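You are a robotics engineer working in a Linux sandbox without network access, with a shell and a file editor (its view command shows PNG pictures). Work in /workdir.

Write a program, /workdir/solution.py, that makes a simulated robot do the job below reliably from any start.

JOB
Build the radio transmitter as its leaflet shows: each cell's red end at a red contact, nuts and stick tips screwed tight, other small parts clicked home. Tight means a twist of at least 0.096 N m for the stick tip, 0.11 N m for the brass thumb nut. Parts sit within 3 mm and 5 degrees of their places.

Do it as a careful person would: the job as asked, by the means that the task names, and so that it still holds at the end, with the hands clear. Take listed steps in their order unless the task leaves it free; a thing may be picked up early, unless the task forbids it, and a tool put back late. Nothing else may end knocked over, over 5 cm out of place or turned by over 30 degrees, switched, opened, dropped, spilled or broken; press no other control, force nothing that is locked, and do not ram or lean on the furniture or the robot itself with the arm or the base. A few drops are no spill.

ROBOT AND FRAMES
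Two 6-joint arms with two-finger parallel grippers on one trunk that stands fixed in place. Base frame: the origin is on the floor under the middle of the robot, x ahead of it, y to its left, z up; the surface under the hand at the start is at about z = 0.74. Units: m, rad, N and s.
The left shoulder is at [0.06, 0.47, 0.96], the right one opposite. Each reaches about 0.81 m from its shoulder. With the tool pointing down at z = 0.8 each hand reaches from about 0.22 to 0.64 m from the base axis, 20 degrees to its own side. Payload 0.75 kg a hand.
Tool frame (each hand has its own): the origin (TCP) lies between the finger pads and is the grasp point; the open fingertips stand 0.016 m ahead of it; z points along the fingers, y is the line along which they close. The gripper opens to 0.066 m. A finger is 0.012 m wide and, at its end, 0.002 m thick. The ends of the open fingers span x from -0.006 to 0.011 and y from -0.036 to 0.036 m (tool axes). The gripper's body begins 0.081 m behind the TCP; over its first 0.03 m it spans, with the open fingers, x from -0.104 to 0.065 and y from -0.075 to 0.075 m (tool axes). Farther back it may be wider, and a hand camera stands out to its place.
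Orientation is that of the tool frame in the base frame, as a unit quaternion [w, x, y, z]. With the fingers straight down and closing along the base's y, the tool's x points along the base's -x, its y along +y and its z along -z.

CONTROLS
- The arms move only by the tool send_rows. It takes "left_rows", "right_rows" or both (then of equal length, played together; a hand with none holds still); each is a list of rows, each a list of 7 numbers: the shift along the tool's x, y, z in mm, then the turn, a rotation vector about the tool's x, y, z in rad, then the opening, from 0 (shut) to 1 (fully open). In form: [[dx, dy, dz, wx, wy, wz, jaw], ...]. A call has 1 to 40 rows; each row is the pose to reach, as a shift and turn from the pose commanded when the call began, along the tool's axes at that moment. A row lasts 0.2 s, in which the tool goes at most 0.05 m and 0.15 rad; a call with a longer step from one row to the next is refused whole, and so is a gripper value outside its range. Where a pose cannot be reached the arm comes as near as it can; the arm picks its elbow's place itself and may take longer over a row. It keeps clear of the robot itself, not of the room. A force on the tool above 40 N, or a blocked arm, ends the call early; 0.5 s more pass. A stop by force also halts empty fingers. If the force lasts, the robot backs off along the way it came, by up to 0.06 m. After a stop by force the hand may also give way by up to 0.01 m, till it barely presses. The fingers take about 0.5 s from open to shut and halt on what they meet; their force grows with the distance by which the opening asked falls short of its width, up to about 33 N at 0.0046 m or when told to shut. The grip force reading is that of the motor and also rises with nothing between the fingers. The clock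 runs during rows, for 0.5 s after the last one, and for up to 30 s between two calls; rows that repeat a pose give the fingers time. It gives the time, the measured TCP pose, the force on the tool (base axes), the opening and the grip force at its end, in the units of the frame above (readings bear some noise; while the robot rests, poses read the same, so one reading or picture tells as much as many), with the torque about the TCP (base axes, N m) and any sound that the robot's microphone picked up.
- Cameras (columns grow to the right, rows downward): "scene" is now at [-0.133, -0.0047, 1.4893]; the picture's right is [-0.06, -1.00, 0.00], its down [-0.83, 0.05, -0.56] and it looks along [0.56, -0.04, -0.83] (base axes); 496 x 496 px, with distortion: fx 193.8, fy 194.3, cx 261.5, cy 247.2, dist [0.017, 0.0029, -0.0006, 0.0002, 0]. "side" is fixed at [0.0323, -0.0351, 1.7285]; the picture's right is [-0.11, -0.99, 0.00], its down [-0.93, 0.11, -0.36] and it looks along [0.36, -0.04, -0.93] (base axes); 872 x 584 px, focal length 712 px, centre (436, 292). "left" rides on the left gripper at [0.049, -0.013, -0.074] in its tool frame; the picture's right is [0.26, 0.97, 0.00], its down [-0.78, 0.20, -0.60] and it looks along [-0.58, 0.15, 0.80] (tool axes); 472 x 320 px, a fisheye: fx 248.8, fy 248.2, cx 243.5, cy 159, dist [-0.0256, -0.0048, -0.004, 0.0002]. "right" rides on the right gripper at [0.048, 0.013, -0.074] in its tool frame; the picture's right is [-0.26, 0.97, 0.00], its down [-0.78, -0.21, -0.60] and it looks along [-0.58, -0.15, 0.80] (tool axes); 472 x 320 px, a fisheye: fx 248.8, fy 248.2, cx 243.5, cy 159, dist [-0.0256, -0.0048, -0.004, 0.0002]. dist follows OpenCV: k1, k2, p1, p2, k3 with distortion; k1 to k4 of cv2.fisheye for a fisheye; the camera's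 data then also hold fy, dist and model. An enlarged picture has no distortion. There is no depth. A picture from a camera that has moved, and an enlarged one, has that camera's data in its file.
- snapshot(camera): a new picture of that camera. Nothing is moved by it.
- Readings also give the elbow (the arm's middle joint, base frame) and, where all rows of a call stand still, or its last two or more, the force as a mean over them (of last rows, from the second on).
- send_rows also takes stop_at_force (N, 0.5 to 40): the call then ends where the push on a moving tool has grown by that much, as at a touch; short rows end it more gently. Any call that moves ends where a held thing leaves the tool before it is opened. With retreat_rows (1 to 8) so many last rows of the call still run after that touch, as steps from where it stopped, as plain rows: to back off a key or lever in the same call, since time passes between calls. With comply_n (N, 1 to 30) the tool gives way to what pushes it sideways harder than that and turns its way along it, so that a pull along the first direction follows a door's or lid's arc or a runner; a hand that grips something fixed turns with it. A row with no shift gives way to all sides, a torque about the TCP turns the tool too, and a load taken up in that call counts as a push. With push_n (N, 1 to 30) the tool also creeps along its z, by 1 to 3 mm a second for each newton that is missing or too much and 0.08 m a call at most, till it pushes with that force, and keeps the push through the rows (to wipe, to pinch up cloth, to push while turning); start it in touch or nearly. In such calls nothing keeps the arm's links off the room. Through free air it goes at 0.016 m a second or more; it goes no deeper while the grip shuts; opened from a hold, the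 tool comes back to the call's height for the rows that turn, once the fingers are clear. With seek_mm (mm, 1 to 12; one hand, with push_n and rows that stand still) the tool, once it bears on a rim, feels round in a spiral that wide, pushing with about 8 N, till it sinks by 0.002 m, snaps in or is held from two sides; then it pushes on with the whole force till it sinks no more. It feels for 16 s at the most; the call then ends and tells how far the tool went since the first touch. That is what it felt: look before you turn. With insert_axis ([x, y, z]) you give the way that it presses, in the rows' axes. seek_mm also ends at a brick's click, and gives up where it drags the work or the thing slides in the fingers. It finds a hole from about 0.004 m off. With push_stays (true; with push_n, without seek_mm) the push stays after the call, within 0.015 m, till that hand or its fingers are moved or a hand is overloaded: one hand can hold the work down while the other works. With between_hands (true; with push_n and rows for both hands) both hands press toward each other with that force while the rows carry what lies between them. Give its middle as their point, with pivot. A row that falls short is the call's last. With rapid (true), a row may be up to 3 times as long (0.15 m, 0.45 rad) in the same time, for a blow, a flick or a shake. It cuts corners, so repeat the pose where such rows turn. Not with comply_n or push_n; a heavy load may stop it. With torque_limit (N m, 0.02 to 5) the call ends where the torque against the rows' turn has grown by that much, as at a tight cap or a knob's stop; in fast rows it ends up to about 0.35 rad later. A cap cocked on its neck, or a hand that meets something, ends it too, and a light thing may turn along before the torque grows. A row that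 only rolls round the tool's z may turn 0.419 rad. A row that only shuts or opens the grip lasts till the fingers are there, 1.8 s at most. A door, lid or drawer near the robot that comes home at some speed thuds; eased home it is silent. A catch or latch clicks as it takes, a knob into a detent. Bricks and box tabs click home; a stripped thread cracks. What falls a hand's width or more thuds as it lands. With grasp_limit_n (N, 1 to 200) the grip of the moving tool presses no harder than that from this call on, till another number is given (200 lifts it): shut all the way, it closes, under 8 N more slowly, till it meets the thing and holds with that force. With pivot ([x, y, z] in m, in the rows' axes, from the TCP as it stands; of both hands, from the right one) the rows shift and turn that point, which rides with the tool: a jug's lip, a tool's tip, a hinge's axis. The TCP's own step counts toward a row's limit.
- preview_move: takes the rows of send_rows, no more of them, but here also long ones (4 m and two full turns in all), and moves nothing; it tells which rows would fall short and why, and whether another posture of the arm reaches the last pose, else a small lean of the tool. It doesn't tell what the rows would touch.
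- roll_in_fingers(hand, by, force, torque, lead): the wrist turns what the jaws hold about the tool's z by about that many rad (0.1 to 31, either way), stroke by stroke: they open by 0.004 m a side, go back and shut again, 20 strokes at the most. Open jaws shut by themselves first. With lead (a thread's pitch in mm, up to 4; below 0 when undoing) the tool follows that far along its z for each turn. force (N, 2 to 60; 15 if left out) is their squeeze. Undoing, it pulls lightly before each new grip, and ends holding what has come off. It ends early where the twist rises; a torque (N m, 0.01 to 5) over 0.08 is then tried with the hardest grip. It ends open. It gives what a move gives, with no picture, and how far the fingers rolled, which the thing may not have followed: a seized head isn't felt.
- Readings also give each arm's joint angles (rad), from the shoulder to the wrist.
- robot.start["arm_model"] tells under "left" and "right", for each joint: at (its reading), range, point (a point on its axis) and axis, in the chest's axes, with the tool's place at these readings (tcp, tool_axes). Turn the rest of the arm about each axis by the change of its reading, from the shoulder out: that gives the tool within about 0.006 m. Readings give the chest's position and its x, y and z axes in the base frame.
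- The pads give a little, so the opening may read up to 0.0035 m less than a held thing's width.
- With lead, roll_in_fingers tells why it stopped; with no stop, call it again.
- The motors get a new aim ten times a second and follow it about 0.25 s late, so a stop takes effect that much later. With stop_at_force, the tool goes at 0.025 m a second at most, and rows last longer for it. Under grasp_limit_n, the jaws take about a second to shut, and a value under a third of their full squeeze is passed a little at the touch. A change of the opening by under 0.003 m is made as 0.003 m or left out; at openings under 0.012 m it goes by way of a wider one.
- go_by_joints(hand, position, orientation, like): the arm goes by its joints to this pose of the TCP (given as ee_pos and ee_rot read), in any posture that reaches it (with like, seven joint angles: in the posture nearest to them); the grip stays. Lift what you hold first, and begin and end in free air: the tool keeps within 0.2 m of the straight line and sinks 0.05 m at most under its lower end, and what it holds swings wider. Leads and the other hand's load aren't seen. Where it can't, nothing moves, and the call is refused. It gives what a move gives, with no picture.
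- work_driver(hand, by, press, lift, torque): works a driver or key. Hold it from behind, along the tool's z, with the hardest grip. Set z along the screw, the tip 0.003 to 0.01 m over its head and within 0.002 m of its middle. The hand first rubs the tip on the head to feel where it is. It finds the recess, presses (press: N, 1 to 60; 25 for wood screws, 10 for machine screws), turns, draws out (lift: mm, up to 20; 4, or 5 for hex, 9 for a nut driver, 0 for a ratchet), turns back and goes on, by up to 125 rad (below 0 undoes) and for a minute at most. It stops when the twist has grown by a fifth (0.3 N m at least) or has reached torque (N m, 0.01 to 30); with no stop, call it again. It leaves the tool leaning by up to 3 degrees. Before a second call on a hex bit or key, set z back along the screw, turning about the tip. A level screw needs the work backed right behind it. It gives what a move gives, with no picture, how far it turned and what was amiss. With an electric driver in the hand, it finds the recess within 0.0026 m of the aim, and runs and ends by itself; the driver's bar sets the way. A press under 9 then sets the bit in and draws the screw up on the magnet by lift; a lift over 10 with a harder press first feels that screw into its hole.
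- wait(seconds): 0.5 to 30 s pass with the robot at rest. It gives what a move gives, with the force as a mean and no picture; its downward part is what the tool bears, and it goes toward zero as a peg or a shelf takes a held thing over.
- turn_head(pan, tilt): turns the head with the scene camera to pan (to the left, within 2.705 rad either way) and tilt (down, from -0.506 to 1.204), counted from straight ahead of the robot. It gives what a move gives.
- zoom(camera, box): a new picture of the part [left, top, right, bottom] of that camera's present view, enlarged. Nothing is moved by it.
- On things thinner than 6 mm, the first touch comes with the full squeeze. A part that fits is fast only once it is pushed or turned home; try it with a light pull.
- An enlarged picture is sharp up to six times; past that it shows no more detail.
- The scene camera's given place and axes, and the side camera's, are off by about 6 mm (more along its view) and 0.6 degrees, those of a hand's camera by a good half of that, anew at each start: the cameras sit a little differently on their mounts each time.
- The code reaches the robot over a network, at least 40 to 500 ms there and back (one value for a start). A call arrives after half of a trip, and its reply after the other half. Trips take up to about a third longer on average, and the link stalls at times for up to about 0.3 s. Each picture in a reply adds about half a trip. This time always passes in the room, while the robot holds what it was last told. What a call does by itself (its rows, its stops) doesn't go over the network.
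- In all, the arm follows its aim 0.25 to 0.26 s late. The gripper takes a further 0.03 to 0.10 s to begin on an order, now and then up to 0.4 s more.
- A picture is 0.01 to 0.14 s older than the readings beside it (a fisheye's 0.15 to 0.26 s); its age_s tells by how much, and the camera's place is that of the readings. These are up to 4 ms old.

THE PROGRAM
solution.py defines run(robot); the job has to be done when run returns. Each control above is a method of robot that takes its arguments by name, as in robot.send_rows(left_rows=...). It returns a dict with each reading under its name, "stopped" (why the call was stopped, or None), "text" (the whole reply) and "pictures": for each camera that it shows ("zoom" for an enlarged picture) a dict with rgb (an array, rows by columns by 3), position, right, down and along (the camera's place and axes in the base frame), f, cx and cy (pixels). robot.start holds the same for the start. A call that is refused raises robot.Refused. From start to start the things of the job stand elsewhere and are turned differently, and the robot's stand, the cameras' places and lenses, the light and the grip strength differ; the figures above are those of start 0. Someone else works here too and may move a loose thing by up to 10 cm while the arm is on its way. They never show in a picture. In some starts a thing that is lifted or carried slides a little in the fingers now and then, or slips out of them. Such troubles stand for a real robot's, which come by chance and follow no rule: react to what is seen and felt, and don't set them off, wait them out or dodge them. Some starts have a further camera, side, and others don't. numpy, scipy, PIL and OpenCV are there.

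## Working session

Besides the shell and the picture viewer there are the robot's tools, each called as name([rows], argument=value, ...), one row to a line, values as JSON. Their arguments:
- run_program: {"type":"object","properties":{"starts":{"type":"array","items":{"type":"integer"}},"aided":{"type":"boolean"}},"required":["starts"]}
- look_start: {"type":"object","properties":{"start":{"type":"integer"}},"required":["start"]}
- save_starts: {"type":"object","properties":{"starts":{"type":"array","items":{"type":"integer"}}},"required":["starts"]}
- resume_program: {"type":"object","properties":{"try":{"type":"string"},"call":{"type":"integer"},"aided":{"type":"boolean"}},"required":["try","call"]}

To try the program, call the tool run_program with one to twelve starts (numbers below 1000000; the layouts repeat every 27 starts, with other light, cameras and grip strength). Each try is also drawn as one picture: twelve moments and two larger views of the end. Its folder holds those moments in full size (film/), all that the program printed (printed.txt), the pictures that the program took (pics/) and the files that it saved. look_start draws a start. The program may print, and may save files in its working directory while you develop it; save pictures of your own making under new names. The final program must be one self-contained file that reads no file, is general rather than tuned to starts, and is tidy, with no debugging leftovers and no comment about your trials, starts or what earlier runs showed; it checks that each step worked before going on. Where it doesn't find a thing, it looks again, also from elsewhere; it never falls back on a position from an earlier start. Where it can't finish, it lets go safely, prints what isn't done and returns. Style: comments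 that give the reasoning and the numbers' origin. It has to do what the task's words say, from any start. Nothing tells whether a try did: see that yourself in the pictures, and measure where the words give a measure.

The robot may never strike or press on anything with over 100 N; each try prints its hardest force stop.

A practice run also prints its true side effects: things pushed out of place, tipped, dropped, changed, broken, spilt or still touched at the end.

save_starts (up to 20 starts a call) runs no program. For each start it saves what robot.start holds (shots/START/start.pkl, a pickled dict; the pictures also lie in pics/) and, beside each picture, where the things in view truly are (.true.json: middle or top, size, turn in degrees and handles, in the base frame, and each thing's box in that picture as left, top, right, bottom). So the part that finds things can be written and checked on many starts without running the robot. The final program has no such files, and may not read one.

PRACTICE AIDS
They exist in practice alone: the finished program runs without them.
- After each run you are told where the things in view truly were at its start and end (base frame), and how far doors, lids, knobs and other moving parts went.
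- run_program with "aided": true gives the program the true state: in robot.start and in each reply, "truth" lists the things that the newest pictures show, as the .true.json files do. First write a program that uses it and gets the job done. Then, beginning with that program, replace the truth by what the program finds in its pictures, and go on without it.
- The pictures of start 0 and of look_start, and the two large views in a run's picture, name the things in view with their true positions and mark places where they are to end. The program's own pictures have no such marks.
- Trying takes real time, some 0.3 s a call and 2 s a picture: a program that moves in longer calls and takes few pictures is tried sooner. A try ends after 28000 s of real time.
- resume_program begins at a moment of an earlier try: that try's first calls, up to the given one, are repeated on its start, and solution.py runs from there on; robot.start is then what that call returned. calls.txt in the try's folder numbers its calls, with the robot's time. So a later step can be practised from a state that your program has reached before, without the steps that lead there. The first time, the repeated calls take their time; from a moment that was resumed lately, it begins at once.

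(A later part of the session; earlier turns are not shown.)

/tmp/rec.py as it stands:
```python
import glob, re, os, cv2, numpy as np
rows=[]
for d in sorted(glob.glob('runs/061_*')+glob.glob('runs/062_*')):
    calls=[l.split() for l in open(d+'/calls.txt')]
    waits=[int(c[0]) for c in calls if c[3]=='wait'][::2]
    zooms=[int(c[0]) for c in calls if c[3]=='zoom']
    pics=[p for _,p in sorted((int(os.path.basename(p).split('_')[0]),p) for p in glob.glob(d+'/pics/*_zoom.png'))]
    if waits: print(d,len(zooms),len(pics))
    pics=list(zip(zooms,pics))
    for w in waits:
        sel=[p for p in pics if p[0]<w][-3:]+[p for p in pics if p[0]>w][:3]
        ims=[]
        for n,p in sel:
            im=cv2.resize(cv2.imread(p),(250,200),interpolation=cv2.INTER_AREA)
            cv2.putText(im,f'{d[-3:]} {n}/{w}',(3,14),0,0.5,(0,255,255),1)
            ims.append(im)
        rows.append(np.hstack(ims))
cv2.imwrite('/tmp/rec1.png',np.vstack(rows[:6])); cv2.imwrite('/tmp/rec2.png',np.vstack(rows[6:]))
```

```bash
cd /workdir && sed -i "s#glob.glob('runs/061_\*')+glob.glob('runs/062_\*')#glob.glob('runs/063_*')#" /tmp/rec.py && sed -i "s#^cv2.imwrite.*#n=(len(rows)+1)//2; print(len(rows)); cv2.imwrite('/tmp/rec1.png',np.vstack(rows[:n])); cv2.imwrite('/tmp/rec2.png',np.vstack(rows[n:]))#" /tmp/rec.py && python3 /tmp/rec.py; for d in runs/063_*; do echo "$d $(grep -c wait $d/calls.txt) $(cat $d/printed.txt)"; done; for d in runs/06[123]_*; do cmp $d/solution.py solution.py; done; grep -nE "open\(|import |truth|pickle|'side'|print\(" solution.py
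```

```text
runs/063_start534 364 364
runs/063_start543 420 420
runs/063_start544 379 379
7
runs/063_start523 0 The transmitter is built.
runs/063_start534 6 The transmitter is built.
runs/063_start537 0 The transmitter is built.
runs/063_start539 0 The transmitter is built.
runs/063_start540 0 The transmitter is built.
runs/063_start543 2 The transmitter is built.
runs/063_start544 6 The transmitter is built.
9:import contextlib
10:import functools
11:import itertools
12:import re
13:from dataclasses import dataclass
15:import cv2
16:import numpy as np
17:from scipy.spatial.transform import Rotation
2485:                print(f'Doubtful: the {kind.name} seems {distance:.1f} mm and {angle / DEG:.0f} degrees off,',
2538:    print(f'Not done: {", ".join(undone)}. The last trouble: {job.trouble}.' if undone else 'The transmitter is built.')
```

View /tmp/rec1.png

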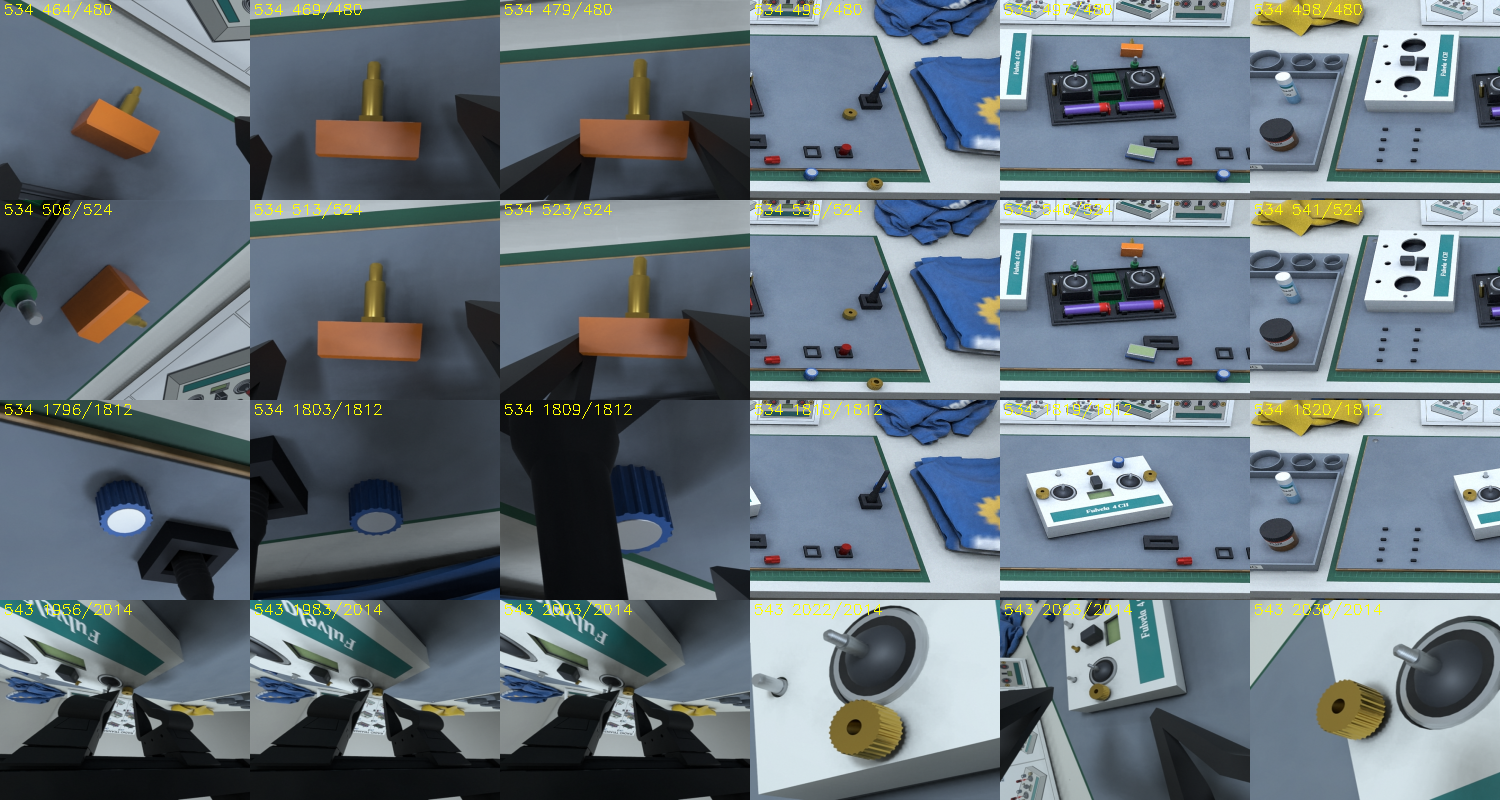

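View /tmp/rec2.png

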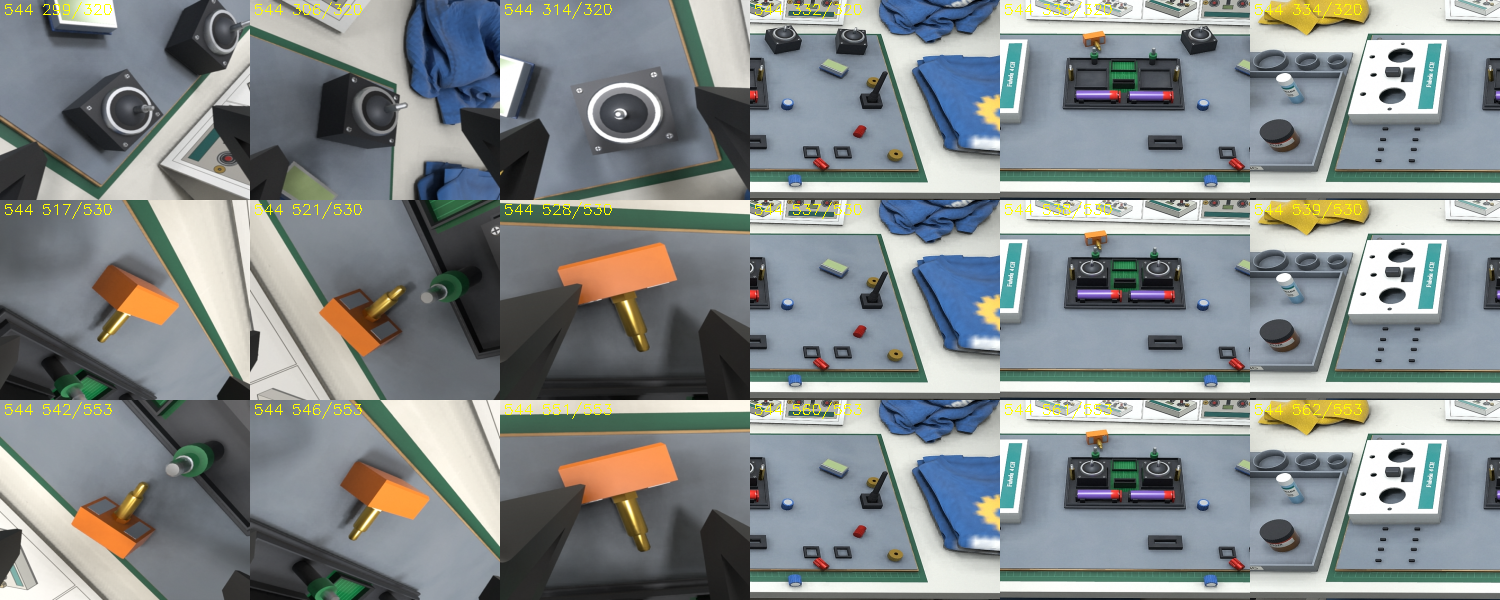

